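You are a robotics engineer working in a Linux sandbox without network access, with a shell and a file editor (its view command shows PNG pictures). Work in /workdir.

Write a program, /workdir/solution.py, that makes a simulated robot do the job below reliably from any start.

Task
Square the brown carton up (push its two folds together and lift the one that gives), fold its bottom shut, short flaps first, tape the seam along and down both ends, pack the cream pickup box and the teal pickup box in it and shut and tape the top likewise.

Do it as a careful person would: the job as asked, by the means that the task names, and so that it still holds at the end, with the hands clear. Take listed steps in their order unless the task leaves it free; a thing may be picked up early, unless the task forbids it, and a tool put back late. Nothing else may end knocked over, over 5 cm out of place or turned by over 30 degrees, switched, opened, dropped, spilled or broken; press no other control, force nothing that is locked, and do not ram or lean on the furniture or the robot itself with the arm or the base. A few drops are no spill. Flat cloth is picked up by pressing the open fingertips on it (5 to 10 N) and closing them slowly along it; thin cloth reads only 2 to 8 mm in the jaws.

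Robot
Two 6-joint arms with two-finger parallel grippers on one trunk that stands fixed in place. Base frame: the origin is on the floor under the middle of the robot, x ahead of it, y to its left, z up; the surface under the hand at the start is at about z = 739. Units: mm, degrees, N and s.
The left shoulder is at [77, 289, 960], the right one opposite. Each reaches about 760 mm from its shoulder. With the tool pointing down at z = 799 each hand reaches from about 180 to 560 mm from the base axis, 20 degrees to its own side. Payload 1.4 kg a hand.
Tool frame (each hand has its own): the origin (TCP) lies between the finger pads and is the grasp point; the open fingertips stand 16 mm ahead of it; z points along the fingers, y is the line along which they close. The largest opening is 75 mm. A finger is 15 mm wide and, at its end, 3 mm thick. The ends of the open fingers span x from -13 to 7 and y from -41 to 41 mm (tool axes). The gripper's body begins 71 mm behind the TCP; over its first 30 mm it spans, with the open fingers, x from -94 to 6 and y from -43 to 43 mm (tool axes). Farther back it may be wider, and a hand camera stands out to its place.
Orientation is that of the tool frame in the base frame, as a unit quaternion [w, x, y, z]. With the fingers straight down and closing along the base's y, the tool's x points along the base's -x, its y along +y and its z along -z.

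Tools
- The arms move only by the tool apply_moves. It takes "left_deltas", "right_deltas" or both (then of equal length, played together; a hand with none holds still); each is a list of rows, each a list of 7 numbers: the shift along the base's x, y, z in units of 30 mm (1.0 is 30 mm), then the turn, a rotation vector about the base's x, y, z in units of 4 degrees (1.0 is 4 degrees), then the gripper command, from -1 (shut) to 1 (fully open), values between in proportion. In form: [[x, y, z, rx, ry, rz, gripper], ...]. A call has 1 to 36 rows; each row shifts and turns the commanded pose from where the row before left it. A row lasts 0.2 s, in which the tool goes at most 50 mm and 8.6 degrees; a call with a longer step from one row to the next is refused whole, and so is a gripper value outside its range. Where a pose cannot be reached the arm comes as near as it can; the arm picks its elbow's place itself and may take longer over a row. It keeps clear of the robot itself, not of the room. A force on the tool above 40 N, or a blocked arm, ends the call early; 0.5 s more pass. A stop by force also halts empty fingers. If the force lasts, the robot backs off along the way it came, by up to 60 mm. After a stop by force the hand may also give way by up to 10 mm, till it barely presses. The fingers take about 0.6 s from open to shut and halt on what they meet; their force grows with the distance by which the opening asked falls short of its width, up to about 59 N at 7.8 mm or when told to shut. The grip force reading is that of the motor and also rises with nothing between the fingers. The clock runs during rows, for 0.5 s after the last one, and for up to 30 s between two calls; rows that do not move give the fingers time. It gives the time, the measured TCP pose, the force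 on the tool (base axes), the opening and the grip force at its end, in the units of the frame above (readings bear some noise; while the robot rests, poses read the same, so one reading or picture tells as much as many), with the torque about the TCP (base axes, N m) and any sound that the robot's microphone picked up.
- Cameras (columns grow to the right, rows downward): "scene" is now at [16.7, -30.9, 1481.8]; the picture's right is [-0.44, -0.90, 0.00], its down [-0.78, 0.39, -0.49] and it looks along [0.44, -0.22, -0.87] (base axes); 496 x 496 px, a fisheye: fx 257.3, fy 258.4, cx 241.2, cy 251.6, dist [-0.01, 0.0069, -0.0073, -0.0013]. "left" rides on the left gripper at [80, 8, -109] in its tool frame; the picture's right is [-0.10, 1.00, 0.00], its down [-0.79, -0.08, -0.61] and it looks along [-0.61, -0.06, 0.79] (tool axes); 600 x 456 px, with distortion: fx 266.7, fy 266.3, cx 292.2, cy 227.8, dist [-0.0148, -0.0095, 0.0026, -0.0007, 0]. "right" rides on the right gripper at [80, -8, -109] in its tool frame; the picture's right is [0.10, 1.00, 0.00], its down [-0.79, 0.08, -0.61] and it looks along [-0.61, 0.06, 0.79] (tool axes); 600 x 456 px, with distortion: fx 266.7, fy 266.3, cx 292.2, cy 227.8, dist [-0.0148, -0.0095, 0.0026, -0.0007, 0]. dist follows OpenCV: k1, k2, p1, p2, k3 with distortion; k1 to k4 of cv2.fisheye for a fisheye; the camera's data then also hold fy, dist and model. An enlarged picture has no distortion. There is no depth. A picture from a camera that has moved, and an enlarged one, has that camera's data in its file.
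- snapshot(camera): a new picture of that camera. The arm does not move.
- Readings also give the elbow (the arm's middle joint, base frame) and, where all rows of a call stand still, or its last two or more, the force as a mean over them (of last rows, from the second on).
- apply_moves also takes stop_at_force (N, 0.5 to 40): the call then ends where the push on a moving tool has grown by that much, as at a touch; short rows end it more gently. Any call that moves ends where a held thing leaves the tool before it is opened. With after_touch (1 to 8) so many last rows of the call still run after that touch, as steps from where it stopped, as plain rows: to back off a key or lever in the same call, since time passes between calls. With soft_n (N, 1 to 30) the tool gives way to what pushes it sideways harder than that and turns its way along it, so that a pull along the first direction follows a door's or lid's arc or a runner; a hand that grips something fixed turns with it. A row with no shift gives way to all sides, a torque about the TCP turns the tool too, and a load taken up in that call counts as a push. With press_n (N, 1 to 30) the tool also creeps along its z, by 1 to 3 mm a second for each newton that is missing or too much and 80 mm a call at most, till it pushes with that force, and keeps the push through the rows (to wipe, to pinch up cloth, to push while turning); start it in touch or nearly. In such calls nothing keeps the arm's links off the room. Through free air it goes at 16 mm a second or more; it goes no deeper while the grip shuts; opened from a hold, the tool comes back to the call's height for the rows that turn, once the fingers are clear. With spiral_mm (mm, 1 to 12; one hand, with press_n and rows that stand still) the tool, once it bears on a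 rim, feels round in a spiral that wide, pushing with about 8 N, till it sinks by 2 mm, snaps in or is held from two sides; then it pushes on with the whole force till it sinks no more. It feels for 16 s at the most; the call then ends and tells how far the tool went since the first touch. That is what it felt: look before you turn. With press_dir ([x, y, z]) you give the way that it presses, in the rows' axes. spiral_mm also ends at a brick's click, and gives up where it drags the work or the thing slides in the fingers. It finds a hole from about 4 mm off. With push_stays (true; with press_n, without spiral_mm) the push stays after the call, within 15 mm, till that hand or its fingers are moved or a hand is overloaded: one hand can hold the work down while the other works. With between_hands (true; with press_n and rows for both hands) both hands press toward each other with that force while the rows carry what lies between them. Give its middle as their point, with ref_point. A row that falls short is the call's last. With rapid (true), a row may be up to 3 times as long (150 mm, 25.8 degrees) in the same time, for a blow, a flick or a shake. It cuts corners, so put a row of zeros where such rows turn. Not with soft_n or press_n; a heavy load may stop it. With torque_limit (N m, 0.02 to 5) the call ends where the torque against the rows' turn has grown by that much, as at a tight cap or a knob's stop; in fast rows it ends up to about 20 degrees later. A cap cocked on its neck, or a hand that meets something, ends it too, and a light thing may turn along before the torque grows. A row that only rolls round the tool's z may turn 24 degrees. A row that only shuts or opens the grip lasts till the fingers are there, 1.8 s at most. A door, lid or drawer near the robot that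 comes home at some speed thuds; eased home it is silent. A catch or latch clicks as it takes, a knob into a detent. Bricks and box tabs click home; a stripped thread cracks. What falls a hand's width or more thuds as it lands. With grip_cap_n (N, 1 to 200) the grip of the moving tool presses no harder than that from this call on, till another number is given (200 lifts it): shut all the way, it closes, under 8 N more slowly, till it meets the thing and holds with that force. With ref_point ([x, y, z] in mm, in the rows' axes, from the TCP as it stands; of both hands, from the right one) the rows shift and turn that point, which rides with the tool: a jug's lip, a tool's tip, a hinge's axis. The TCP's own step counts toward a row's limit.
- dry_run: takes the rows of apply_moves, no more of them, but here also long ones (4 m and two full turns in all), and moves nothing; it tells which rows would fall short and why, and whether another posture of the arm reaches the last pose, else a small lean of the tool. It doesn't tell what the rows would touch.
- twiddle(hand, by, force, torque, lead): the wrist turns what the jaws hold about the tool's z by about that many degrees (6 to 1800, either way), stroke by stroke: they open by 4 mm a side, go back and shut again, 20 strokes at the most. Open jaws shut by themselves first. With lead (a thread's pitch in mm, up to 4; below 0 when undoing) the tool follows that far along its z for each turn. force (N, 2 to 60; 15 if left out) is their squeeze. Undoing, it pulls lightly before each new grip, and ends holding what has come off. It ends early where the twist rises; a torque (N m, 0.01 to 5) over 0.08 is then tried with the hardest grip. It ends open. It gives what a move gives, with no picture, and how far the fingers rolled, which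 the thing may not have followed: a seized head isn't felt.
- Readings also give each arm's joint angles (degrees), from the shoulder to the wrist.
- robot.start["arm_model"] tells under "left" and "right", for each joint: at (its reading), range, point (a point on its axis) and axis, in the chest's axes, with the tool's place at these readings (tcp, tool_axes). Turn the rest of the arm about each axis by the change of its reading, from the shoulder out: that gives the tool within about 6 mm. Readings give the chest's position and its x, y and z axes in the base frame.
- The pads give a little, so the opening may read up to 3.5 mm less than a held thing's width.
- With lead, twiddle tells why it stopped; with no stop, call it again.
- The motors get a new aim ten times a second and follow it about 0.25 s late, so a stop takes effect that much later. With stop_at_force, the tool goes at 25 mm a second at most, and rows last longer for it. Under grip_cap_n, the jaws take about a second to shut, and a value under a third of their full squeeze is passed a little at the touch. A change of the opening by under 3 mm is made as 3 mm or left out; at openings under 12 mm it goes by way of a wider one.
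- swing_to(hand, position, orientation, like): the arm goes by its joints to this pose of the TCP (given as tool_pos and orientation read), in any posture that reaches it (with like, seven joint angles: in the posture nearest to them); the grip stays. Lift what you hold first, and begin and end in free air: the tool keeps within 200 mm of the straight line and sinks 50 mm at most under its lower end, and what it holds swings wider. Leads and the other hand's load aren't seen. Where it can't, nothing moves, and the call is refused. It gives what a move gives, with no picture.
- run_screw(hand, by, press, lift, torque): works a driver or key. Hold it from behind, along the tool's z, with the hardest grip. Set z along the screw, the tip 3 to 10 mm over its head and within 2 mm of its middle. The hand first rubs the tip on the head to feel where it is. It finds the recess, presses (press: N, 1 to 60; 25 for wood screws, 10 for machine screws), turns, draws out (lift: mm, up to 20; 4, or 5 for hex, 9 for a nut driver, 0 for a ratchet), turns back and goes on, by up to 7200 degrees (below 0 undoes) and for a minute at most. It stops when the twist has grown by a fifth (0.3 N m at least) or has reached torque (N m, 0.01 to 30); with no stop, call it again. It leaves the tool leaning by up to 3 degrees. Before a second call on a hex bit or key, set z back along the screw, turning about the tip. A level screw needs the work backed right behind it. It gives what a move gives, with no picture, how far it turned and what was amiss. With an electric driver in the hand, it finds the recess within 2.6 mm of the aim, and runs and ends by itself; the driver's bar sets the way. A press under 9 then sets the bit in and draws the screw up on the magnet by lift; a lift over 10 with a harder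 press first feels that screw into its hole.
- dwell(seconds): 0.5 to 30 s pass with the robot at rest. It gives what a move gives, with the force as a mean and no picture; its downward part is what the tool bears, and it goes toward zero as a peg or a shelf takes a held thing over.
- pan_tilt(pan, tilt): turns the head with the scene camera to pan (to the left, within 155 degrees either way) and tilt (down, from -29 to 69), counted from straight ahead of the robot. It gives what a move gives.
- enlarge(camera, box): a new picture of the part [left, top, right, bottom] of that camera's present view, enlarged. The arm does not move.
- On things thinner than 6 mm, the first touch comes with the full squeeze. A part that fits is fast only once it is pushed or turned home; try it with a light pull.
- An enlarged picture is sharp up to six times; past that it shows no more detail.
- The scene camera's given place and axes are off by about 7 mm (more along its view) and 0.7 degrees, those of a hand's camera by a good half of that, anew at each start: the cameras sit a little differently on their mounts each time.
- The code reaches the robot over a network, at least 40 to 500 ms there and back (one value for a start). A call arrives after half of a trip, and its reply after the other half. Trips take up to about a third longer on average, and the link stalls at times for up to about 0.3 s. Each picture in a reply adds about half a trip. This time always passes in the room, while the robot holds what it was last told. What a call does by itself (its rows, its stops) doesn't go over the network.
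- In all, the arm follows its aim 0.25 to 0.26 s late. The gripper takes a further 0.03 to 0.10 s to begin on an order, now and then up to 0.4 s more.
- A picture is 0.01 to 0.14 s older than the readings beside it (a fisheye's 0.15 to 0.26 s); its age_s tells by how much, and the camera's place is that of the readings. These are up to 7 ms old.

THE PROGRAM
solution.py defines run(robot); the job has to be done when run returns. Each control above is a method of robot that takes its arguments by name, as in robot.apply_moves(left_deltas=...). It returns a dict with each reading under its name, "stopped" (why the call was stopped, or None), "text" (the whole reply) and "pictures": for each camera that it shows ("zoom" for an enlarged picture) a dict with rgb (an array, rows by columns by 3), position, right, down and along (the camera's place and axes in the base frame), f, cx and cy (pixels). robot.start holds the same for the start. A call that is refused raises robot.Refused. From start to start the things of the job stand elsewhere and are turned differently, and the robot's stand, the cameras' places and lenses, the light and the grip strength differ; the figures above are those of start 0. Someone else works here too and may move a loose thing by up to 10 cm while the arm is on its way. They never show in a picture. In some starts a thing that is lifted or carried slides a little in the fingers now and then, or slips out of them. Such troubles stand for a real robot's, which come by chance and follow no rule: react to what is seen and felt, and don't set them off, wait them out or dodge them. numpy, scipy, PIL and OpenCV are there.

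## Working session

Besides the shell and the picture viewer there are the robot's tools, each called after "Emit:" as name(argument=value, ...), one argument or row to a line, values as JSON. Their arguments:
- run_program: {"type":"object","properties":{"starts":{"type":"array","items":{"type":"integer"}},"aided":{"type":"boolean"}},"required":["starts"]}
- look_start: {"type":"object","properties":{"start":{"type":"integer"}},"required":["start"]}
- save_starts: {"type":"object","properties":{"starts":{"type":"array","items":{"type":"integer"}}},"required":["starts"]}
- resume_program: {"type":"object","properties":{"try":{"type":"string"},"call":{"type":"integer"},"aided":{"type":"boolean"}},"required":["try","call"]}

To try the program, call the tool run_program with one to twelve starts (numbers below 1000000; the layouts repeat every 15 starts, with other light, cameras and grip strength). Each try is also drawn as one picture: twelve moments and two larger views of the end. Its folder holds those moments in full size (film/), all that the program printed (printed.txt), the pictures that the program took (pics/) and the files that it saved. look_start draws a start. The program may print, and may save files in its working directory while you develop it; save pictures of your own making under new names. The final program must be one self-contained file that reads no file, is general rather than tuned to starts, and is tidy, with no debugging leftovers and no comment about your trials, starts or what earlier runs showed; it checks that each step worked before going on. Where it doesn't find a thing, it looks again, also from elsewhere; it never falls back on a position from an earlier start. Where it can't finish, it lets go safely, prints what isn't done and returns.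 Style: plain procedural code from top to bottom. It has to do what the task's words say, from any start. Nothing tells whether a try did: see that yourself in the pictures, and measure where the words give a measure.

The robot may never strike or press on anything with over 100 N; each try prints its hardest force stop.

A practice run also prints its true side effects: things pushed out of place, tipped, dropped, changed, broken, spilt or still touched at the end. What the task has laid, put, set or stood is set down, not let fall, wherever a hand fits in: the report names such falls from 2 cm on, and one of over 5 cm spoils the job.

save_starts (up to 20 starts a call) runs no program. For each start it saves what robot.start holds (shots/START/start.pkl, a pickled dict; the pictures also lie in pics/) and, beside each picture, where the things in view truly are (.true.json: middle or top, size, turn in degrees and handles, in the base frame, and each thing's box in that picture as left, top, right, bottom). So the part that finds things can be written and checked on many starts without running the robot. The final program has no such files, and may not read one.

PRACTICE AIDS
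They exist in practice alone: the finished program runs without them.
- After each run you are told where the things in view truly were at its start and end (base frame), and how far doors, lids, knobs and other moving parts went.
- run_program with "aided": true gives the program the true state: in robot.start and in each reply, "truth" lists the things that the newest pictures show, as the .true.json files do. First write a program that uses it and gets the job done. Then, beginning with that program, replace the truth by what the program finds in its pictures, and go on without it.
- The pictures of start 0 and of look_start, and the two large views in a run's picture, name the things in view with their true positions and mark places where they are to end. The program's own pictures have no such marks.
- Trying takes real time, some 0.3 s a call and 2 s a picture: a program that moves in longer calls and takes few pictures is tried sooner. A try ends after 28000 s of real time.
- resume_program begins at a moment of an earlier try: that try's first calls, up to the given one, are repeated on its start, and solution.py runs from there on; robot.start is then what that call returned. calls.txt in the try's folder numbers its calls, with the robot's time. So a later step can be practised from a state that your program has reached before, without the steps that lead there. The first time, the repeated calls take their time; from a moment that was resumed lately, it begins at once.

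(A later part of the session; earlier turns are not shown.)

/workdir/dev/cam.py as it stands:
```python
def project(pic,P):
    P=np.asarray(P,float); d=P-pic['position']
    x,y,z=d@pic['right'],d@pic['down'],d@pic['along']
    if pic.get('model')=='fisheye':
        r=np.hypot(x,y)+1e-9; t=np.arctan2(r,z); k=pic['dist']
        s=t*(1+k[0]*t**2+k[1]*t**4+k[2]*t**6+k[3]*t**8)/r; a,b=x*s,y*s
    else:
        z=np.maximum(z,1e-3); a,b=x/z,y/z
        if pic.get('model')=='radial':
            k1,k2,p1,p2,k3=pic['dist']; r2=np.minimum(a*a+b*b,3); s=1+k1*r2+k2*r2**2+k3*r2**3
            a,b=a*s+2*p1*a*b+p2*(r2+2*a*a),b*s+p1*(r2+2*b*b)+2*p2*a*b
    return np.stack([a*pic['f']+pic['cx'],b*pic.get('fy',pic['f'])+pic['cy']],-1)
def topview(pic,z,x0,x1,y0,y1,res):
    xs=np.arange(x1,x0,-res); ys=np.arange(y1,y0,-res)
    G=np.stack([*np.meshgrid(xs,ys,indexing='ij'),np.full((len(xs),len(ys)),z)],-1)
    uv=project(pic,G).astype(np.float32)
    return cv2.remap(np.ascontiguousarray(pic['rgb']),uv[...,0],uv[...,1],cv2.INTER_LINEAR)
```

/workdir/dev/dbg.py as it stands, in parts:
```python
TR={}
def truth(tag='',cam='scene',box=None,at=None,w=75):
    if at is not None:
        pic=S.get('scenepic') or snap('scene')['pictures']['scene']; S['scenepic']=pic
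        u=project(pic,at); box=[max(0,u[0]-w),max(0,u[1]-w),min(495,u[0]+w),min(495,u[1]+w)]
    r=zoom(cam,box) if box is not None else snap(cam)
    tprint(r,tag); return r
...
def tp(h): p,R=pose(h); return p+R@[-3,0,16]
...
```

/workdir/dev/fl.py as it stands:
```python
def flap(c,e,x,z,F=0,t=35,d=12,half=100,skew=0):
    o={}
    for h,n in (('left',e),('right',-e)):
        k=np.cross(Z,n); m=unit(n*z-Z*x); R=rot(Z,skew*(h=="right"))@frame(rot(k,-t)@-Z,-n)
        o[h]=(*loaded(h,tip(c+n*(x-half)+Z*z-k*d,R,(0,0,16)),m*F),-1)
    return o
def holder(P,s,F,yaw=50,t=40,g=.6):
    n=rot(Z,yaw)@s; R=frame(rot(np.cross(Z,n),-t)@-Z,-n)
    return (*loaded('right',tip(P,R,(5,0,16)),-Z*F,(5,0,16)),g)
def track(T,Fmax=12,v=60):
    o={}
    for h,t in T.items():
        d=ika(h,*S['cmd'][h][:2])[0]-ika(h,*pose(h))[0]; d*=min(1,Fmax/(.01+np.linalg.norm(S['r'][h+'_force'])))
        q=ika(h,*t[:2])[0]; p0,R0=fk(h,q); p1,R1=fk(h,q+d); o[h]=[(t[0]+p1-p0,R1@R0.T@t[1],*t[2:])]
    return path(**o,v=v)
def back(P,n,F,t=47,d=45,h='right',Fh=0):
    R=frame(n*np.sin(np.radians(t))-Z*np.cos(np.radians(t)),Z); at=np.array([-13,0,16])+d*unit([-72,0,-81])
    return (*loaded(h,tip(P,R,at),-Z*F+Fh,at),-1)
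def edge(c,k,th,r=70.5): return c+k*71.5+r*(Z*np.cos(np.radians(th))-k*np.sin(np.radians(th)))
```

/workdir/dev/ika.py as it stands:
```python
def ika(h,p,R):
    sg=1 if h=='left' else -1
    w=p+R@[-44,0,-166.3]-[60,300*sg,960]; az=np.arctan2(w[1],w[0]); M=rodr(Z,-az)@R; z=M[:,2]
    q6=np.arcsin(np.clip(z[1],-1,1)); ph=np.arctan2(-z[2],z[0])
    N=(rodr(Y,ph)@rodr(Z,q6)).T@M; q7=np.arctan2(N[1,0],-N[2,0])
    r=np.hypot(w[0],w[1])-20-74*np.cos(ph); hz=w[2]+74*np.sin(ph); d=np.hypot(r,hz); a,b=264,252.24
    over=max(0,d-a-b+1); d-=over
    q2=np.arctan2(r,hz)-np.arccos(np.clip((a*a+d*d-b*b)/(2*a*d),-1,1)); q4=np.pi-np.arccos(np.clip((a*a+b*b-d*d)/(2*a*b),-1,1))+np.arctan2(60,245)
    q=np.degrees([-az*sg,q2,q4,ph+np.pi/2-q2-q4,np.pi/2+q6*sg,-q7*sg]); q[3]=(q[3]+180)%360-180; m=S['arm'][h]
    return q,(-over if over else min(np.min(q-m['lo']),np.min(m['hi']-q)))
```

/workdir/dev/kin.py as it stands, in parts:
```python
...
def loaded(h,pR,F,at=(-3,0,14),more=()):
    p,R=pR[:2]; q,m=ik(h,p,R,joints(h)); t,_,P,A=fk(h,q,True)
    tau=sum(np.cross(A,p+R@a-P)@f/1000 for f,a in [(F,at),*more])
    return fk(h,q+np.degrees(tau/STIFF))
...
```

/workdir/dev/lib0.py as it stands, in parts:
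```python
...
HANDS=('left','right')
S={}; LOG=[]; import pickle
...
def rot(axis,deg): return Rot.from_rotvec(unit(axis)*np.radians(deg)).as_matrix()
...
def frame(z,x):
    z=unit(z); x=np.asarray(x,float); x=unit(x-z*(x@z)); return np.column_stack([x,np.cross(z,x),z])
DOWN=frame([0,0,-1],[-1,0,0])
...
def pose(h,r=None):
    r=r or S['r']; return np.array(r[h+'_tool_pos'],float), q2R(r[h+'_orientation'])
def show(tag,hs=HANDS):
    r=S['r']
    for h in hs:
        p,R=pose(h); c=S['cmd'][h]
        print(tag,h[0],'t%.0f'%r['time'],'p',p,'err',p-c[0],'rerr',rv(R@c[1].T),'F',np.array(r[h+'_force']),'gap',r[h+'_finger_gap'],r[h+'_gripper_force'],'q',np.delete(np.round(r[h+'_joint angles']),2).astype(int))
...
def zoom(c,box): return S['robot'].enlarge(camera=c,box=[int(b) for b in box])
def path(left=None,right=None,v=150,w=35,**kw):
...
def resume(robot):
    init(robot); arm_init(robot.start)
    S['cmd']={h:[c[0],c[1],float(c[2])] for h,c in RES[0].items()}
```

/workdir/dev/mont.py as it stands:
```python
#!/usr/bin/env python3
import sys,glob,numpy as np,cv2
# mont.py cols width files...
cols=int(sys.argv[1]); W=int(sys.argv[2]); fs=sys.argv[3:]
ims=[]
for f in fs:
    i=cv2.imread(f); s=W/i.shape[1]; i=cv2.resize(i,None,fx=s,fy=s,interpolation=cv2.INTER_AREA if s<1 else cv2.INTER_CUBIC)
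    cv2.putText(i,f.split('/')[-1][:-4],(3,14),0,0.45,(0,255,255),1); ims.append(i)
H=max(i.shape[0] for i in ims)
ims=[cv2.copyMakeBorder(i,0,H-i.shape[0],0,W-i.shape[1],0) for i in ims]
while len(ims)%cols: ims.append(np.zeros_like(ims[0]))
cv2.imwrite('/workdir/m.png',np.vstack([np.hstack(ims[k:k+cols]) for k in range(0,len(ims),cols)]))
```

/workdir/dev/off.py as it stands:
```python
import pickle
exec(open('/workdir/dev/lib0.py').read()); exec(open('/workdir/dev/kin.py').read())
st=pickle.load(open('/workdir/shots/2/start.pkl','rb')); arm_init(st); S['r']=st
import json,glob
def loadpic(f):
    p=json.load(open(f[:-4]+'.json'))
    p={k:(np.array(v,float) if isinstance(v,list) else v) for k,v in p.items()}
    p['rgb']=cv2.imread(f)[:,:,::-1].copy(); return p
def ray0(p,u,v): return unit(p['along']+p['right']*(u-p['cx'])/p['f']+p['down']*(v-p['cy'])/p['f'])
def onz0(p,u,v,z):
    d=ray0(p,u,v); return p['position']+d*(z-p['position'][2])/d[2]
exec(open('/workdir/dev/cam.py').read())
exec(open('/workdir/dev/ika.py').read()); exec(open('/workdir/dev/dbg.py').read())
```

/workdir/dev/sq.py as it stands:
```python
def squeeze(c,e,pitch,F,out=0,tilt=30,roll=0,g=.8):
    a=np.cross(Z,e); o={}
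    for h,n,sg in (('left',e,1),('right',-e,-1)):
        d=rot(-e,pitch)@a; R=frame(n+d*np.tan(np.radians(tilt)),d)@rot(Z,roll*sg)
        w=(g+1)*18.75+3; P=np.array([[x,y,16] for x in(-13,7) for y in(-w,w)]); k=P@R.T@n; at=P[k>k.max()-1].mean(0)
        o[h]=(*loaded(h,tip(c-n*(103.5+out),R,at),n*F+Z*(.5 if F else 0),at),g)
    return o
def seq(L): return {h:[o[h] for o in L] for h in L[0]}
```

View /workdir/m.png

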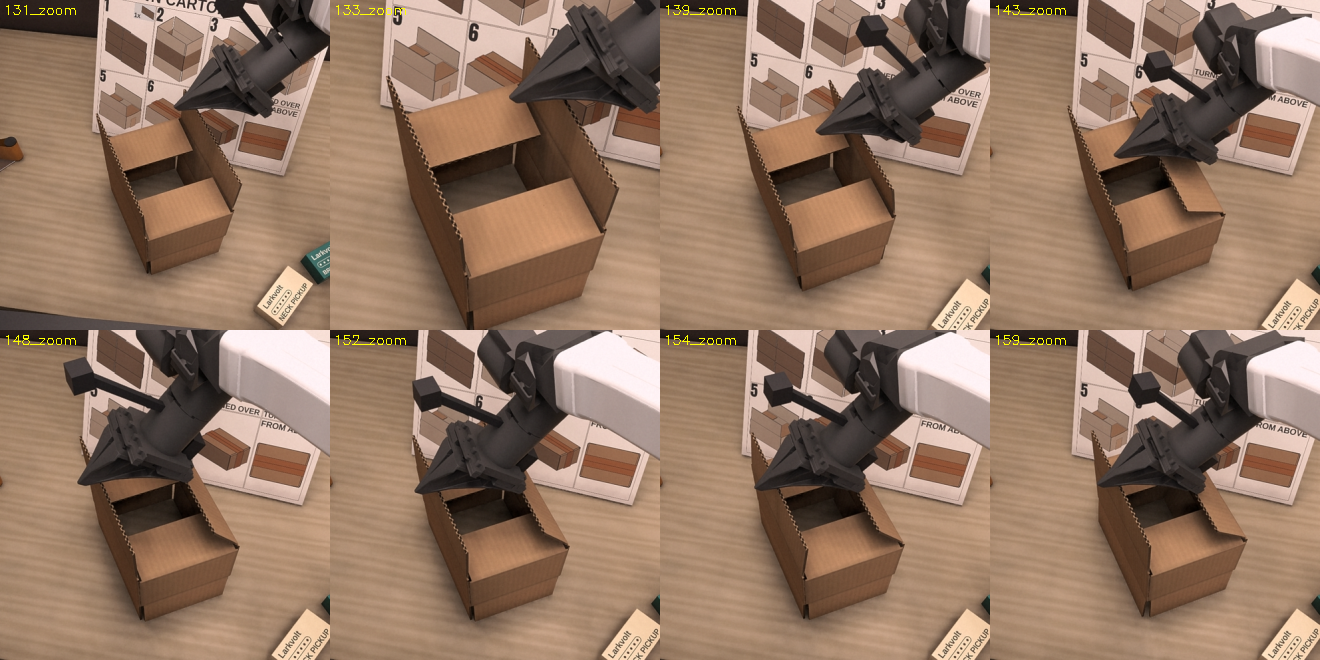

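```bash
cd /workdir/dev; cat > e8.py <<'E'
def run(robot):
    resume(robot); zt=738; c=np.array([397,27,899.5]); s=rot(Z,28)@X; v=np.cross(Z,s); a=-v
    k=dict(t=52,d=0,half=72,skew=-28)
    def two(l,r): return dict(left=flap(c,a,*l,**k)['left'],right=flap(c,a,*r,**k)['right'])
    def arc(th,r=48): t=np.radians(th); return (r*np.sin(t)-2*np.cos(t),r*np.cos(t)+3*np.sin(t),2.5+th/13)
    def pr(w): print(tp('left'),S['r']['left_force'],tp('right'),S['r']['right_force']); truth(w,at=c,w=80)
    path(**seq([flap(c,a,-35,95,**k),two((-25,25),(-25,50))]))
    for th in (0,20,40,60,75,90):
        path(**seq([two((-2,25,arc(th)[2]*np.cos(np.radians(th))),arc(th))]),v=60)
        if th in(40,60,90): pr(th)
    path(left=[two((-20,25),arc(90))['left'],two((-20,52),arc(90))['left']])
    for th in (0,20,40,60,75,90):
        o=two(arc(th,52),arc(90)); p,R,_=flap(c,a,48,3,0,**k)['right']; o['right']=loaded('right',(p,R),-Z*12+v*arc(th)[2]*np.cos(np.radians(th))*.7)
        path(**seq([o]),v=60)
        if th in(40,60,90): pr(th)
    robot.dwell(seconds=15); pr('dw')
    path(**seq([flap(c,a,*w,**k) for w in ((42,25),(25,60),(-35,95))]),v=60); truth('rel',at=c,w=80)
    c[:2]=(np.array(TR['front bottom flap']['pivot'])+TR['back bottom flap']['pivot'])[:2]/2; print(c); n=rot(Z,-3)@v; P=c+s*10
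    p,R,_=back(P+Z*80,n,0)
    path(left=[([300,330,1000],DOWN)]*2,right=[(p-Y*50+Z*20,frame(rot(Z,60)@X-Z,rot(Z,150)@X-Z)),(p,R)])
    for z,F in ((45,2),(30,6),(15,10),(3,13),(3,17)):
        path(right=[back(P+Z*z,n,F,46,40)],v=40); show('',['right']); truth(F,at=c,w=80)
E
./mk.sh _res.py lib0.py kin.py cam.py dbg.py sq.py fl.py e8.py; python3 fake.py "{'front bottom flap':{'pivot':[397,27,900]},'back bottom flap':{'pivot':[397,27,900]}}"
```

```text
fake ok
```

Emit:
resume_program(
  try="030_start7",
  call=100,
  aided=true,
)

```text
start 7: the program ran to its end; ended at 189 s after 36 calls; force stops 0; side effects: carton back bottom is still touched; carton front bottom is still touched; carton does not stay where it was left; picture: runs/033_start7/film.png
truly, at the start (base frame, mm): cream pickup box middle [253.0, -195.0, 755.0], turned -36.0 degrees; brown carton inside top [299.0, 141.0, 811.0], turned -77.0 degrees; teal pickup box middle [374.0, -220.0, 755.0], turned -57.0 degrees; brown carton left wall middle [331.0, 179.0, 746.0], turned to 2.0 degrees (shut 90.0, open 0.0); brown carton left bottom flap middle [255.0, 162.0, 746.0], turned to 0.0 degrees (shut 90.0, open 0.0); brown carton front bottom flap middle [258.0, 132.0, 740.0], turned to 0.0 degrees (shut 90.0, open 0.0); brown carton left top flap middle [406.0, 197.0, 746.0], turned to 0.0 degrees (shut 90.0, open 0.0); brown carton front top flap middle [417.0, 168.0, 740.0], turned to 0.0 degrees (shut 90.0, open 0.0); brown carton back wall middle [369.0, 14.0, 748.0], turned to 178.0 degrees (shut 90.0, open 0.0); brown carton back bottom flap middle [290.0, -5.0, 748.0], turned to 0.0 degrees (shut 90.0, open 0.0); brown carton back top flap middle [449.0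, 32.0, 748.0], turned to 0.0 degrees (shut 90.0, open 0.0); carton leaflet middle [648.0, -24.0, 871.0], turned -101.0 degrees; red tape gun middle [413.0, 458.0, 767.0], turned -29.0 degrees; green jack plug middle [481.0, -459.0, 780.0], turned -93.0 degrees
truly, at the end (base frame, mm): brown carton middle [371.0, 78.0, 858.0], turned -169.0 degrees; cream pickup box middle [253.0, -195.0, 755.0], turned -36.0 degrees; brown carton inside top [386.0, 6.0, 893.0], turned -169.0 degrees; teal pickup box middle [336.0, -289.0, 755.0], turned -56.0 degrees; brown carton front bottom flap middle [370.0, 82.0, 938.0], turned to -13.0 degrees (shut 90.0, open 0.0); brown carton left bottom flap middle [449.0, 19.0, 894.0], turned to 92.7 degrees (shut 90.0, open 0.0); brown carton right bottom flap middle [320.0, -8.0, 894.0], turned to 92.0 degrees (shut 90.0, open 0.0); brown carton back bottom flap middle [394.0, -44.0, 924.0], turned to 39.2 degrees (shut 90.0, open 0.0); brown carton left wall middle [484.0, 28.0, 854.0], turned to 89.0 degrees (shut 90.0, open 0.0); brown carton right wall middle [284.0, -12.0, 854.0], turned to 89.0 degrees (shut 90.0, open 0.0); brown carton back wall middle [397.0, -63.0, 850.0], turned to 91.0 degrees (shut 90.0, open 0.0); brown carton front top flap middle [369.0, 88.0, 777.0], turned to -8.9 degrees (shut 90.0, open 0.0); brown carton left top flap middle [483.0, 32.0, 776.0], turned to 1.3 degrees (shut 90.0, open 0.0); brown carton right top flap middle [283.0, -8.0, 776.0], turned to -0.5 degrees (shut 90.0, open 0.0); brown carton back top flap middle [394.0, -47.0, 771.0], turned to 18.5 degrees (shut 90.0, open 0.0); red tape gun middle [414.0, 459.0, 767.0], turned -29.0 degrees
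truly, parts that move: brown carton left wall turns from 90 (shut) to 0 (open) degrees: 2 at the start, 2 to 89 on the way, 89 at the end; brown carton left bottom flap turns from 90 (shut) to 0 (open) degrees: 0 at the start, 0 to 93 on the way, 92.7 at the end; brown carton front bottom flap turns from 90 (shut) to 0 (open) degrees: 0 at the start, -13 to 13.8 on the way, -13 at the end; brown carton left top flap turns from 90 (shut) to 0 (open) degrees: 0 at the start, 0 to 1.3 on the way, 1.3 at the end; brown carton front top flap turns from 90 (shut) to 0 (open) degrees: 0 at the start, -20.6 to 3.7 on the way, -8.9 at the end; brown carton back wall turns from 90 (shut) to 0 (open) degrees: 178 at the start, 91 to 178 on the way, 91 at the end; brown carton back bottom flap turns from 90 (shut) to 0 (open) degrees: 0 at the start, -1 to 39.2 on the way, 39.2 at the end; brown carton back top flap turns from 90 (shut) to 0 (open) degrees: 0 at the start, -6.4 to 20.6 on the way, 18.5 at the end
9 ftf=3.5 lbf=93.0 ltf=0.8 lw=87.3 rbf=92.1 rw=87.3 C [360.0, 108.0, 854.0] yaw -154.0 tilt 90
[354.5  99.7 908.1] [-7.7, 13.0, 3.1] [420.4 -18.2 897.4] [1.4, -11.7, 16.3]
  T 40 bbf=3.0 btf=0.4 bw=92.8 fbf=5.7 ftf=-1.0 lbf=93.0 ltf=0.8 lw=87.2 rbf=92.1 rw=87.2 C [360.0, 108.0, 854.0] yaw -153.0 tilt 90
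[358.4  89.6 906.1] [-8.4, 13.0, 14.0] [425.4 -27.2 896.8] [0.5, -14.0, 17.7]
  T 60 bbf=4.7 btf=9.3 bw=92.8 fbf=4.9 ftf=-9.9 lbf=93.0 ltf=0.8 lw=87.2 rbf=92.1 rw=87.2 C [365.0, 99.0, 854.0] yaw -153.0 tilt 90
[362.1  77.7 896.8] [-9.9, 16.1, 26.8] [431.8 -39.3 893.7] [0.6, -13.4, 16.3]
  T 90 bbf=7.6 btf=20.5 bw=92.8 fbf=2.5 ftf=-20.6 lbf=93.0 ltf=0.8 lw=87.2 rbf=92.1 rw=87.2 C [371.0, 87.0, 850.0] yaw -153.0 tilt 90
[362.1  77.7 896.8] [-9.9, 16.1, 26.8] [431.8 -39.3 893.7] [0.6, -13.4, 16.3]
  T dw bbf=7.6 btf=20.6 bw=92.8 fbf=2.5 ftf=-20.5 lbf=93.0 ltf=1.1 lw=87.3 rbf=92.1 rtf=-0.3 rw=87.2 C [372.0, 86.0, 850.0] yaw -153.0 tilt 90
  T rel bbf=1.3 btf=9.2 bw=92.4 fbf=2.4 ftf=-8.9 lbf=92.8 ltf=1.1 lw=87.6 rbf=92.0 rtf=-0.4 rw=87.6 C [371.0, 98.0, 854.0] yaw -169.0 tilt 90
[382.   27.  899.5]
 r t183 p [374.2  70.7 994.2] err [-0.4  7.6 40.8] rerr [ 4.  -1.2 -0. ] F [ 1.2 -0.5 12.3] gap 0.0 41.2 q [ 32  37  72  62  43 100]
  T 2 bbf=8.1 btf=15.5 bw=92.4 fbf=2.4 ftf=-8.9 lbf=92.8 ltf=1.1 lw=87.6 rbf=92.0 rtf=-0.4 rw=87.6 C [372.0, 89.0, 854.0] yaw -169.0 tilt 91
 r t185 p [376.4  69.5 990. ] err [ 3.9 12.4 71.1] rerr [ 7.4 -2.2 -0.7] F [ 1.2 -0.3 21. ] gap 0.0 41.6 q [ 31  37  74  60  43 101]
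  T 6 bbf=13.2 btf=19.5 bw=92.4 fbf=2.4 ftf=-8.9 lbf=92.8 ltf=1.1 lw=87.6 rbf=92.0 rtf=-0.4 rw=87.6 C [374.0, 83.0, 854.0] yaw -169.0 tilt 91
 r t187 p [376.6  73.  985.7] err [  7.6  23.1 100.6] rerr [11.8 -2.5 -1.5] F [-2.6  1.3 25.5] gap 0.0 41.7 q [ 32  36  76  57  42 102]
  T 10 bbf=25.0 btf=18.1 bw=92.3 fbf=-1.3 ftf=-8.9 lbf=92.7 ltf=1.2 lw=87.7 rbf=92.0 rtf=-0.5 rw=87.7 C [374.0, 78.0, 859.0] yaw -169.0 tilt 94
 r t188 p [373.   82.7 979.4] err [  7.6  39.  119.9] rerr [16.3 -2.7 -0.7] F [-3.2  4.3 28.7] gap 0.0 41.8 q [ 32  37  77  54  40 103]
  T 13 bbf=34.8 btf=18.3 bw=91.5 fbf=-9.6 ftf=-8.9 lbf=92.7 ltf=1.3 lw=88.5 rbf=92.0 rtf=-0.5 rw=88.5 C [372.0, 78.0, 858.0] yaw -169.0 tilt 93
 r t189 p [370.6  87.  977.1] err [  9.5  51.6 135.5] rerr [20.4 -3.5 -0.3] F [-3.7  6.4 30.2] gap 0.0 41.5 q [ 33  38  77  52  40 103]
  T 17 bbf=39.1 btf=18.5 bw=91.0 fbf=-13.0 ftf=-8.9 lbf=92.7 ltf=1.3 lw=89.0 rbf=92.0 rtf=-0.5 rw=89.0 C [371.0, 78.0, 858.0] yaw -169.0 tilt 93
```

```bash
cd /workdir; head -6 runs/033*/printed.txt | cut -c1-200; python3 dev/mont.py 3 400 $(ls runs/033*/pics/*zoom.png | sed -n '1,3p')
```

```text
[360.8  93.8 925.5] [-2.3, 5.2, 0.5] [427.5 -20.7 930.1] [5.7, -5.7, 2.4]
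  T 40 bbf=10.8 btf=0.5 bw=92.8 fbf=3.9 ftf=2.5 lbf=93.0 ltf=0.8 lw=87.2 rbf=92.1 rw=87.2 C [364.0, 98.0, 854.0] yaw -153.0 tilt 90
[358.3  97.7 921.5] [-3.6, 5.6, 0.4] [424.7 -21.8 910.2] [4.6, -6.5, 2.0]
  T 60 bbf=5.0 btf=-0.6 bw=92.8 fbf=4.1 ftf=2.7 lbf=93.0 ltf=0.8 lw=87.2 rbf=92.1 rw=87.2 C [362.0, 102.0, 854.0] yaw -154.0 tilt 90
[355.1 103.6 916.1] [-1.4, 4.2, -0.1] [419.7 -19.  897.9] [-0.3, -9.2, 11.9]
  T 90 bbf=2.9 btf=-4.7 bw=92.8 fbf=2.9 ftf=3.5 lbf=93.0 ltf=0.8 lw=87.3 rbf=92.1 rw=87.3 C [360.0, 108.0, 854.0] yaw -154.0 tilt 90
```

View /workdir/m.png

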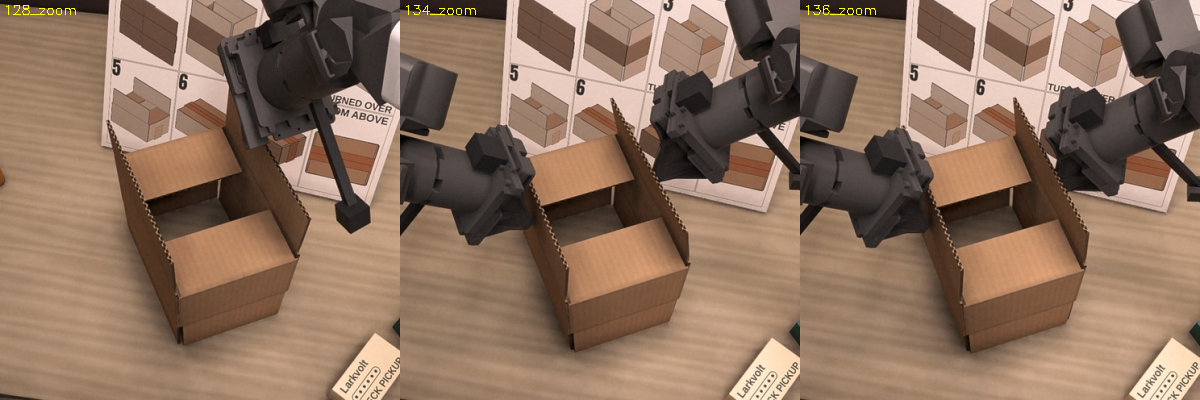

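```bash
cd /workdir/dev; cat > e8.py <<'E'
def run(robot):
    resume(robot); zt=738; c=np.array([397,27,899.5]); s=rot(Z,28)@X; v=np.cross(Z,s); a=-v
    def one(h,x,z,t=55): return flap(c,a,x,z,t=t,d=0,half=72,skew=-28)[h]
    def arc(th,r=54): t=np.radians(th); return (r*np.sin(t)-3*np.cos(t),r*np.cos(t)+np.interp(th,[40,90],[2,7]),np.interp(th,[20,70],[55,30]))
    def pr(w): print(tp('left'),S['r']['left_force'],tp('right'),S['r']['right_force']); truth(w,at=c,w=80)
    path(**seq([{h:one(h,-35,95) for h in HANDS}]))
    for A,B in (HANDS,HANDS[::-1]):
        path(**seq([{A:one(A,-20,0),B:one(B,-20,54)}]))
        track({A:one(A,-10,0),B:one(B,-10,54)})
        for th in np.arange(0,91,7.5):
            track({A:one(A,-5,0),B:one(B,*arc(th))},14)
            if th in(30,60,90): pr(th)
        robot.dwell(seconds=15)
        path(**seq([{A:one(A,x,z),B:one(B,*w)} for x,z,w in ((-8,0,arc(65)),(-30,0,arc(30,70)),(-35,60,(-35,90)))]),v=60); truth('rel',at=c,w=80)
    if min(TR[k+' bottom flap']['now'] for k in('front','back'))<35: return
    c[:2]=(np.array(TR['front bottom flap']['pivot'])+TR['back bottom flap']['pivot'])[:2]/2; print(c); n=rot(Z,-3)@v; P=c+s*10
    p,R,_=back(P+Z*80,n,0)
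    path(left=[([300,330,1000],DOWN)]*2,right=[(p-Y*50+Z*20,frame(rot(Z,60)@X-Z,rot(Z,150)@X-Z)),(p,R)])
    for z,F in ((45,2),(30,6),(15,10),(3,13),(3,17)):
        path(right=[back(P+Z*z,n,F,46,40)],v=40); show('',['right']); truth(F,at=c,w=80)
E
./mk.sh _res.py lib0.py kin.py cam.py dbg.py sq.py fl.py e8.py; python3 fake.py "{'front bottom flap':{'pivot':[397,27,900],'now':50},'back bottom flap':{'pivot':[397,27,900],'now':50}}"
```

```text
fake ok
```

Emit:
resume_program(
  try="030_start7",
  call=100,
  aided=true,
)

```text
start 7: the program ran to its end; ended at 209 s after 44 calls; force stops 0; side effects: none; picture: runs/034_start7/film.png
truly, at the start (base frame, mm): cream pickup box middle [253.0, -195.0, 755.0], turned -36.0 degrees; brown carton inside top [299.0, 141.0, 811.0], turned -77.0 degrees; teal pickup box middle [374.0, -220.0, 755.0], turned -57.0 degrees; brown carton left wall middle [331.0, 179.0, 746.0], turned to 2.0 degrees (shut 90.0, open 0.0); brown carton left bottom flap middle [255.0, 162.0, 746.0], turned to 0.0 degrees (shut 90.0, open 0.0); brown carton front bottom flap middle [258.0, 132.0, 740.0], turned to 0.0 degrees (shut 90.0, open 0.0); brown carton left top flap middle [406.0, 197.0, 746.0], turned to 0.0 degrees (shut 90.0, open 0.0); brown carton front top flap middle [417.0, 168.0, 740.0], turned to 0.0 degrees (shut 90.0, open 0.0); brown carton back wall middle [369.0, 14.0, 748.0], turned to 178.0 degrees (shut 90.0, open 0.0); brown carton back bottom flap middle [290.0, -5.0, 748.0], turned to 0.0 degrees (shut 90.0, open 0.0); brown carton back top flap middle [449.0, 32.0, 748.0], turned to 0.0 degrees (shut 90.0, open 0.0); carton leaflet middle [648.0, -24.0, 871.0], turned -101.0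 degrees; red tape gun middle [413.0, 458.0, 767.0], turned -29.0 degrees; green jack plug middle [481.0, -459.0, 780.0], turned -93.0 degrees
truly, at the end (base frame, mm): brown carton middle [374.0, 58.0, 854.0], turned -170.0 degrees; cream pickup box middle [253.0, -195.0, 755.0], turned -36.0 degrees; brown carton inside top [386.0, -13.0, 894.0], turned -170.0 degrees; teal pickup box middle [336.0, -289.0, 755.0], turned -56.0 degrees; brown carton back bottom flap middle [389.0, -56.0, 921.0], turned to 53.2 degrees (shut 90.0, open 0.0); brown carton front bottom flap middle [374.0, 57.0, 936.0], turned to 1.3 degrees (shut 90.0, open 0.0); brown carton left bottom flap middle [449.0, -1.0, 894.0], turned to 92.9 degrees (shut 90.0, open 0.0); brown carton back wall middle [394.0, -84.0, 854.0], turned to 92.2 degrees (shut 90.0, open 0.0); brown carton left wall middle [484.0, 4.0, 854.0], turned to 87.8 degrees (shut 90.0, open 0.0); brown carton right bottom flap middle [319.0, -26.0, 895.0], turned to 92.0 degrees (shut 90.0, open 0.0); brown carton right wall middle [283.0, -31.0, 854.0], turned to 87.8 degrees (shut 90.0, open 0.0); brown carton left top flap middle [484.0, 5.0, 777.0], turned to 0.7 degrees (shut 90.0, open 0.0); brown carton front top flap middle [374.0, 58.0, 773.0], turned to -0.0 degrees (shut 90.0, open 0.0); brown carton right top flap middle [283.0, -30.0, 777.0], turned to -0.0 degrees (shut 90.0, open 0.0); carton leaflet middle [648.0, -24.0, 871.0], turned -101.0 degrees; red tape gun middle [414.0, 459.0, 767.0], turned -29.0 degrees
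truly, parts that move: brown carton left wall turns from 90 (shut) to 0 (open) degrees: 2 at the start, 2 to 88.5 on the way, 87.8 at the end; brown carton left bottom flap turns from 90 (shut) to 0 (open) degrees: 0 at the start, 0 to 93 on the way, 92.9 at the end; brown carton front bottom flap turns from 90 (shut) to 0 (open) degrees: 0 at the start, -1.4 to 12.3 on the way, 1.3 at the end; brown carton left top flap turns from 90 (shut) to 0 (open) degrees: 0 at the start, 0 to 0.8 on the way, 0.7 at the end; brown carton front top flap turns from 90 (shut) to 0 (open) degrees: 0 at the start, -1.5 to 11.2 on the way, -0 at the end; brown carton back wall turns from 90 (shut) to 0 (open) degrees: 178 at the start, 91.5 to 178 on the way, 92.2 at the end; brown carton back bottom flap turns from 90 (shut) to 0 (open) degrees: 0 at the start, -1 to 90.4 on the way, 53.2 at the end; brown carton back top flap turns from 90 (shut) to 0 (open) degrees: 0 at the start, -5.8 to 19.3 on the way, 8.3 at the end
[360.1  97.8 898. ] [0.0, 2.8, -0.9] [421.1 -18.  954.3] [-1.2, -4.3, 0.4]
  T 30.0 bbf=4.9 btf=1.2 bw=92.8 fbf=1.7 ftf=0.4 lbf=93.0 ltf=0.8 lw=87.2 rbf=92.1 rw=87.2 C [365.0, 96.0, 854.0] yaw -157.0 tilt 82
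[355.7  99.6 893.4] [-2.8, 7.7, -0.6] [415.1   3.9 935.4] [4.0, -9.4, 6.6]
  T 60.0 bbf=39.9 btf=1.2 bw=92.8 fbf=3.1 ftf=8.7 lbf=93.0 ltf=0.8 lw=87.2 rbf=92.1 rw=87.2 C [363.0, 101.0, 852.0] yaw -154.0 tilt 83
[379.7  61.8 946.4] [0.8, -0.7, -0.6] [362.6  49.7 892.1] [-1.3, -1.9, 0.0]
  T 90.0 bbf=41.9 btf=1.5 bw=92.8 ftf=0.3 lbf=93.0 ltf=0.8 lw=87.2 rbf=92.0 rw=87.2 C [381.0, 64.0, 854.0] yaw -171.0 tilt 90
  T rel bbf=41.6 btf=1.4 bw=92.8 ftf=0.3 lbf=93.0 ltf=0.8 lw=87.2 rbf=92.0 rw=87.2 C [381.0, 63.0, 854.0] yaw -171.0 tilt 90
[374.6  70.5 948.1] [-1.6, 3.9, -0.9] [442.5 -35.8 910.9] [5.8, -2.1, 13.6]
  T 30.0 bbf=75.4 btf=-5.7 bw=92.8 fbf=2.5 ftf=5.8 lbf=92.9 ltf=0.8 lw=87.2 rbf=92.0 rw=87.2 C [380.0, 76.0, 854.0] yaw -171.0 tilt 90
[388.   44.1 936.4] [-2.5, 2.4, 1.8] [440.2 -37.5 905.6] [-0.9, -0.2, 14.6]
  T 60.0 bbf=90.4 btf=14.9 bw=92.8 fbf=5.1 ftf=-1.5 lbf=92.9 ltf=0.8 lw=87.2 rbf=92.0 rw=87.2 C [377.0, 49.0, 854.0] yaw -170.0 tilt 91
[392.4  38.1 913.3] [-2.1, 3.7, 4.8] [434.3 -39.1 904.7] [0.3, 0.9, 13.9]
  T 90.0 bbf=90.4 btf=19.3 bw=92.8 fbf=12.3 ftf=-1.5 lbf=92.9 ltf=0.8 lw=87.2 rbf=92.0 rw=87.2 C [378.0, 42.0, 854.0] yaw -170.0 tilt 92
  T rel bbf=53.2 btf=8.3 bw=92.2 fbf=1.3 lbf=92.9 ltf=0.7 lw=87.8 rbf=92.0 rw=87.8 C [374.0, 58.0, 854.0] yaw -170.0 tilt 90
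```

```bash
cd /workdir/dev
python3 - <<'E'
s=open('e8.py').read()
i=s.index("    def arc"); j=s.index("    if min(")
s=s[:i]+'''    def pr(w): print(tp('left'),S['r']['left_force'],tp('right'),S['r']['right_force']); truth(w,at=c,w=80)
    def both(x,z,t=52): return {h:one(h,x,z+(3 if h=='left' else 0),t) for h in HANDS}
    path(**seq([both(-35,95),both(-25,48)]))
    for i,w in enumerate(((-12,48),(-5,48),(1,48),(7,48),(13,47),(19,45),(24,42),(29,39),(33,35),(37,30),(40,25,50),(43,19,48),(45,14,46),(46,10,46))):
        track(both(*w),15)
        if i%3==1: pr(w)
    robot.dwell(seconds=15)
    path(**seq([both(*w) for w in ((42,25,50),(25,60),(-35,95))]),v=60); truth('rel',at=c,w=80)
'''+s[j:]
open('e8.py','w').write(s)
E
./mk.sh _res.py lib0.py kin.py cam.py dbg.py sq.py fl.py e8.py; python3 fake.py "{'front bottom flap':{'pivot':[397,27,900],'now':50},'back bottom flap':{'pivot':[397,27,900],'now':50}}"
```

```text
fake ok
```

Emit:
resume_program(
  try="030_start7",
  call=100,
  aided=true,
)

```text
start 7: the program ran to its end; ended at 173 s after 24 calls; force stops 0; side effects: none; picture: runs/035_start7/film.png
truly, at the start (base frame, mm): cream pickup box middle [253.0, -195.0, 755.0], turned -36.0 degrees; brown carton inside top [299.0, 141.0, 811.0], turned -77.0 degrees; teal pickup box middle [374.0, -220.0, 755.0], turned -57.0 degrees; brown carton left wall middle [331.0, 179.0, 746.0], turned to 2.0 degrees (shut 90.0, open 0.0); brown carton left bottom flap middle [255.0, 162.0, 746.0], turned to 0.0 degrees (shut 90.0, open 0.0); brown carton front bottom flap middle [258.0, 132.0, 740.0], turned to 0.0 degrees (shut 90.0, open 0.0); brown carton left top flap middle [406.0, 197.0, 746.0], turned to 0.0 degrees (shut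 90.0, open 0.0); brown carton front top flap middle [417.0, 168.0, 740.0], turned to 0.0 degrees (shut 90.0, open 0.0); brown carton back wall middle [369.0, 14.0, 748.0], turned to 178.0 degrees (shut 90.0, open 0.0); brown carton back bottom flap middle [290.0, -5.0, 748.0], turned to 0.0 degrees (shut 90.0, open 0.0); brown carton back top flap middle [449.0, 32.0, 748.0], turned to 0.0 degrees (shut 90.0, open 0.0); carton leaflet middle [648.0, -24.0, 871.0], turned -101.0 degrees; red tape gun middle [413.0, 458.0, 767.0], turned -29.0 degrees; green jack plug middle [481.0, -459.0, 780.0], turned -93.0 degrees
truly, at the end (base frame, mm): brown carton middle [400.0, 40.0, 854.0], turned -163.0 degrees; cream pickup box middle [253.0, -195.0, 755.0], turned -36.0 degrees; brown carton inside top [420.0, -28.0, 894.0], turned -163.0 degrees; teal pickup box middle [336.0, -289.0, 755.0], turned -56.0 degrees; brown carton back bottom flap middle [433.0, -83.0, 932.0], turned to 27.3 degrees (shut 90.0, open 0.0); brown carton front bottom flap middle [401.0, 36.0, 935.0], turned to 6.8 degrees (shut 90.0, open 0.0); brown carton left bottom flap middle [482.0, -9.0, 894.0], turned to 92.8 degrees (shut 90.0, open 0.0); brown carton right bottom flap middle [356.0, -49.0, 895.0], turned to 92.0 degrees (shut 90.0, open 0.0); brown carton back wall middle [438.0, -98.0, 854.0], turned to 91.5 degrees (shut 90.0, open 0.0); brown carton left wall middle [516.0, 0.0, 854.0], turned to 88.5 degrees (shut 90.0, open 0.0); brown carton right wall middle [321.0, -58.0, 854.0], turned to 88.5 degrees (shut 90.0, open 0.0); brown carton back top flap middle [437.0, -97.0, 773.0], turned to 1.8 degrees (shut 90.0, open 0.0); brown carton front top flap middle [400.0, 41.0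, 773.0], turned to -1.0 degrees (shut 90.0, open 0.0); brown carton left top flap middle [516.0, 0.0, 777.0], turned to 0.8 degrees (shut 90.0, open 0.0); brown carton right top flap middle [321.0, -58.0, 777.0], turned to -0.0 degrees (shut 90.0, open 0.0); carton leaflet middle [648.0, -24.0, 871.0], turned -101.0 degrees
truly, parts that move: brown carton left wall turns from 90 (shut) to 0 (open) degrees: 2 at the start, 2 to 88.7 on the way, 88.5 at the end; brown carton left bottom flap turns from 90 (shut) to 0 (open) degrees: 0 at the start, 0 to 93 on the way, 92.8 at the end; brown carton front bottom flap turns from 90 (shut) to 0 (open) degrees: 0 at the start, -1.4 to 22.3 on the way, 6.8 at the end; brown carton left top flap turns from 90 (shut) to 0 (open) degrees: 0 at the start, 0 to 0.8 on the way, 0.8 at the end; brown carton front top flap turns from 90 (shut) to 0 (open) degrees: 0 at the start, -1.1 to 0.4 on the way, -1 at the end; brown carton back wall turns from 90 (shut) to 0 (open) degrees: 178 at the start, 91.3 to 178 on the way, 91.5 at the end; brown carton back bottom flap turns from 90 (shut) to 0 (open) degrees: 0 at the start, -1 to 63.5 on the way, 27.3 at the end; brown carton back top flap turns from 90 (shut) to 0 (open) degrees: 0 at the start, 0 to 2.6 on the way, 1.8 at the end
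[359.6  93.2 950.2] [-0.8, 1.1, -0.3] [432.6 -37.9 943.9] [2.3, 0.7, 0.3]
  T (-5, 48) bbf=-1.0 btf=1.2 bw=92.8 fbf=-1.4 ftf=0.4 lbf=93.0 ltf=0.8 lw=87.2 rbf=92.1 rw=87.2 C [366.0, 91.0, 854.0] yaw -152.0 tilt 90
[365.8  83.9 944.6] [-2.8, 4.5, -0.3] [431.7 -29.1 950.2] [1.9, -2.7, 0.2]
  T (13, 47) bbf=7.4 btf=1.2 bw=92.8 fbf=5.7 ftf=0.4 lbf=93.0 ltf=0.8 lw=87.2 rbf=92.1 rw=87.2 C [368.0, 91.0, 854.0] yaw -153.0 tilt 90
[375.1  69.1 937.7] [-6.5, 10.0, 3.3] [422.2 -17.  940.2] [5.1, -9.3, 1.7]
  T (29, 39) bbf=38.7 btf=2.0 bw=92.8 fbf=15.4 ftf=-0.8 lbf=93.0 ltf=0.8 lw=87.2 rbf=92.1 rw=87.2 C [374.0, 81.0, 854.0] yaw -154.0 tilt 90
[377.2  49.2 929.4] [0.3, 0.4, -0.1] [402.5   3.6 926.4] [-2.1, 0.3, 0.5]
  T (40, 25, 50) bbf=28.8 btf=1.8 bw=91.5 fbf=6.8 ftf=-1.0 lbf=92.9 ltf=0.8 lw=88.5 rbf=92.0 rw=88.5 C [399.0, 43.0, 855.0] yaw -163.0 tilt 90
[384.8  49.  914.6] [-1.6, 0.6, -0.4] [411.8   6.4 914.6] [-2.0, -0.7, 0.5]
  T (46, 10, 46) bbf=29.7 btf=1.8 bw=91.5 fbf=6.8 ftf=-1.0 lbf=92.8 ltf=0.8 lw=88.5 rbf=92.0 rw=88.5 C [400.0, 40.0, 856.0] yaw -163.0 tilt 91
  T rel bbf=27.3 btf=1.8 bw=91.5 fbf=6.8 ftf=-1.0 lbf=92.8 ltf=0.8 lw=88.5 rbf=92.0 rw=88.5 C [400.0, 40.0, 854.0] yaw -163.0 tilt 90
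```

```bash
cd /workdir/dev; cat ../runs/035*/calls.txt | tail -26 | cut -c1-60 | tr '\n' ';'; ls ../runs/035*/pics | grep png | tr '\n' ' '; cat > ov.py <<'E'
import sys
exec(open('/workdir/dev/off.py').read())
def handpts(gap):
    g=gap/2; L=[]
    for s in (1,-1):
        t=[(-13,s*g,16),(7,s*g,16),(7,s*(g+3),16),(-13,s*(g+3),16)]; b=[(-85,s*g,-65),(0,s*g,-65),(0,s*(g+26),-65),(-85,s*(g+26),-65)]
        L+=[(t[i],t[i-1]) for i in range(4)]+[(t[i],b[i]) for i in (2,3)]
    return np.array(L,float)
d=glob.glob('/workdir/runs/%s*'%sys.argv[1])[0]; LG=pickle.load(open(d+'/log.pkl','rb')); out=[]
fs=sorted(glob.glob(d+'/pics/*zoom.png'))
for k in sys.argv[2:]:
    i,j=map(int,k.split(':')); p=loadpic(fs[i]); r=LG[j][1]; im=cv2.resize(p['rgb'][:,:,::-1],None,fx=2,fy=2)
    for h in HANDS:
        P,R=pose(h,r); print(P+R@[-3,0,16])
        for a in handpts(r[h+'_finger_gap']):
            u=(project(p,a@R.T+P)*2).astype(int); cv2.line(im,tuple(u[0].tolist()),tuple(u[1].tolist()),(0,255,0),1)
        u=(project(p,R@[80,8 if h=='left' else -8,-109]+P)*2).astype(int); cv2.circle(im,tuple(u.tolist()),5,(0,255,0),1)
    out.append(im[:750])
cv2.imwrite('/workdir/m.png',np.hstack(out))
E
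python3 ov.py 035 0:2 2:8
```

```text
99 137.2 s snapshot;100 137.3 s enlarge;101 140.7 s apply_moves;102 141.7 s apply_moves;103 142.4 s apply_moves;104 142.5 s snapshot;105 142.6 s enlarge;106 143.4 s apply_moves;107 144.2 s apply_moves;108 145.1 s apply_moves;109 145.2 s enlarge;110 146.2 s apply_moves;111 147.2 s apply_moves;112 148.1 s apply_moves;113 148.2 s enlarge;114 149.2 s apply_moves;115 150.2 s apply_moves;116 151.5 s apply_moves;117 151.6 s enlarge;118 152.4 s apply_moves;119 153.2 s apply_moves;120 153.9 s apply_moves;121 154.0 s enlarge;122 169.6 s dwell;123 172.6 s apply_moves;124 172.6 s enlarge;128_zoom.png 132_scene.png 133_zoom.png 137_zoom.png 141_zoom.png 146_zoom.png 150_zoom.png 154_zoom.png [359.6  93.2 950.2]
[432.6 -37.9 943.9]
[375.1  69.1 937.7]
[422.2 -17.  940.2]
```

View /workdir/m.png

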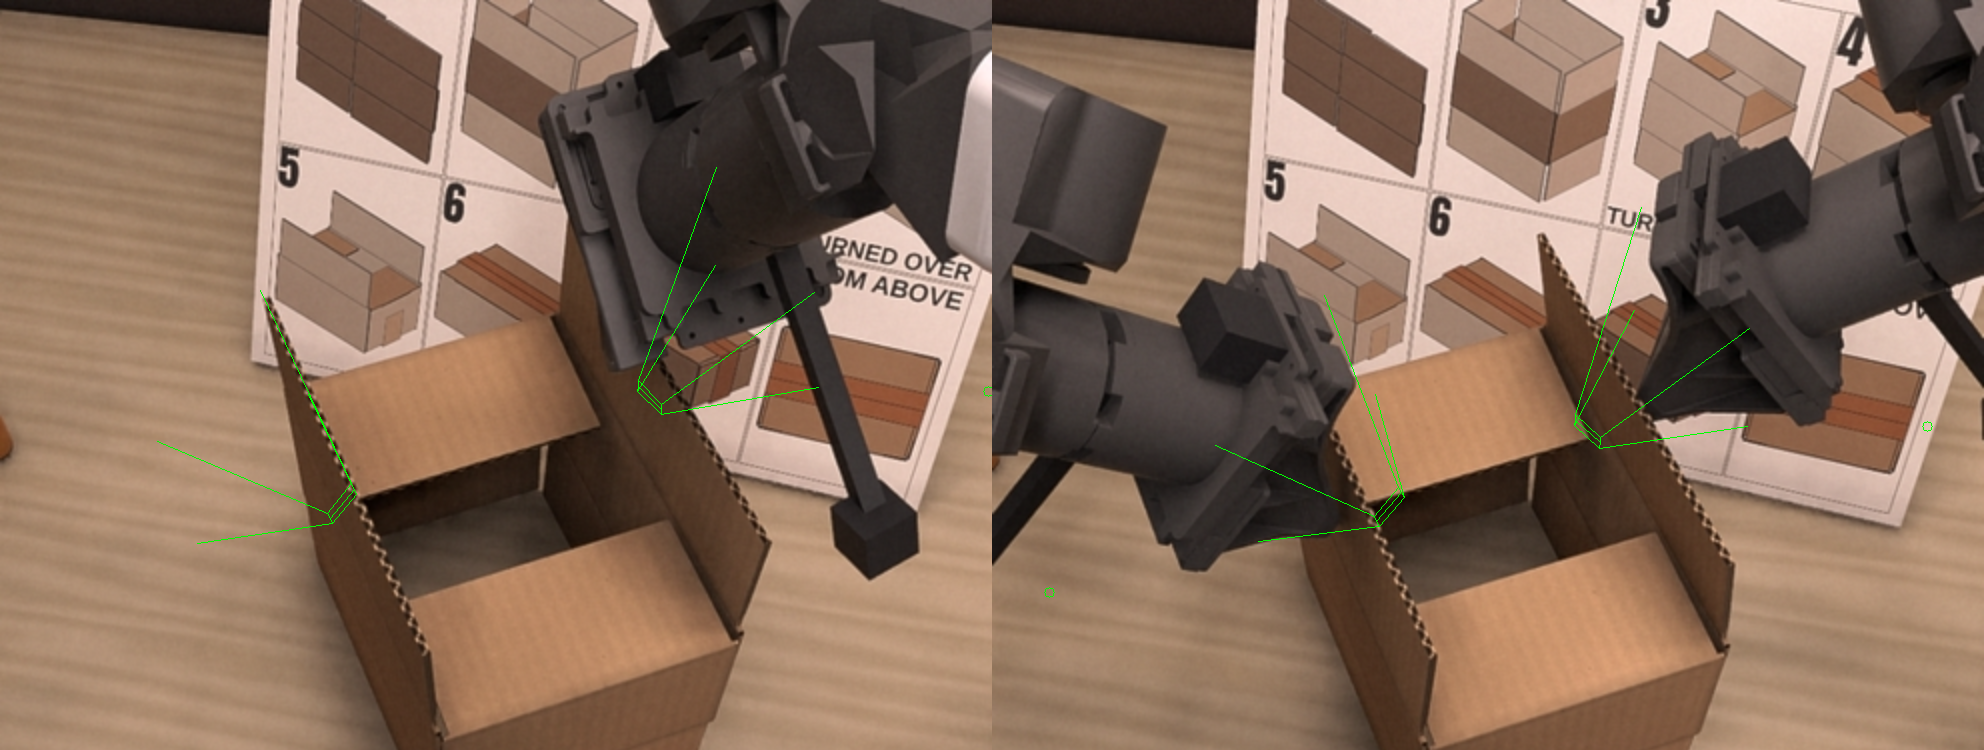

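```bash
cd /workdir/dev; python3 ov.py 035 1:2 3:8
```

```text
[359.6  93.2 950.2]
[432.6 -37.9 943.9]
[375.1  69.1 937.7]
[422.2 -17.  940.2]
```

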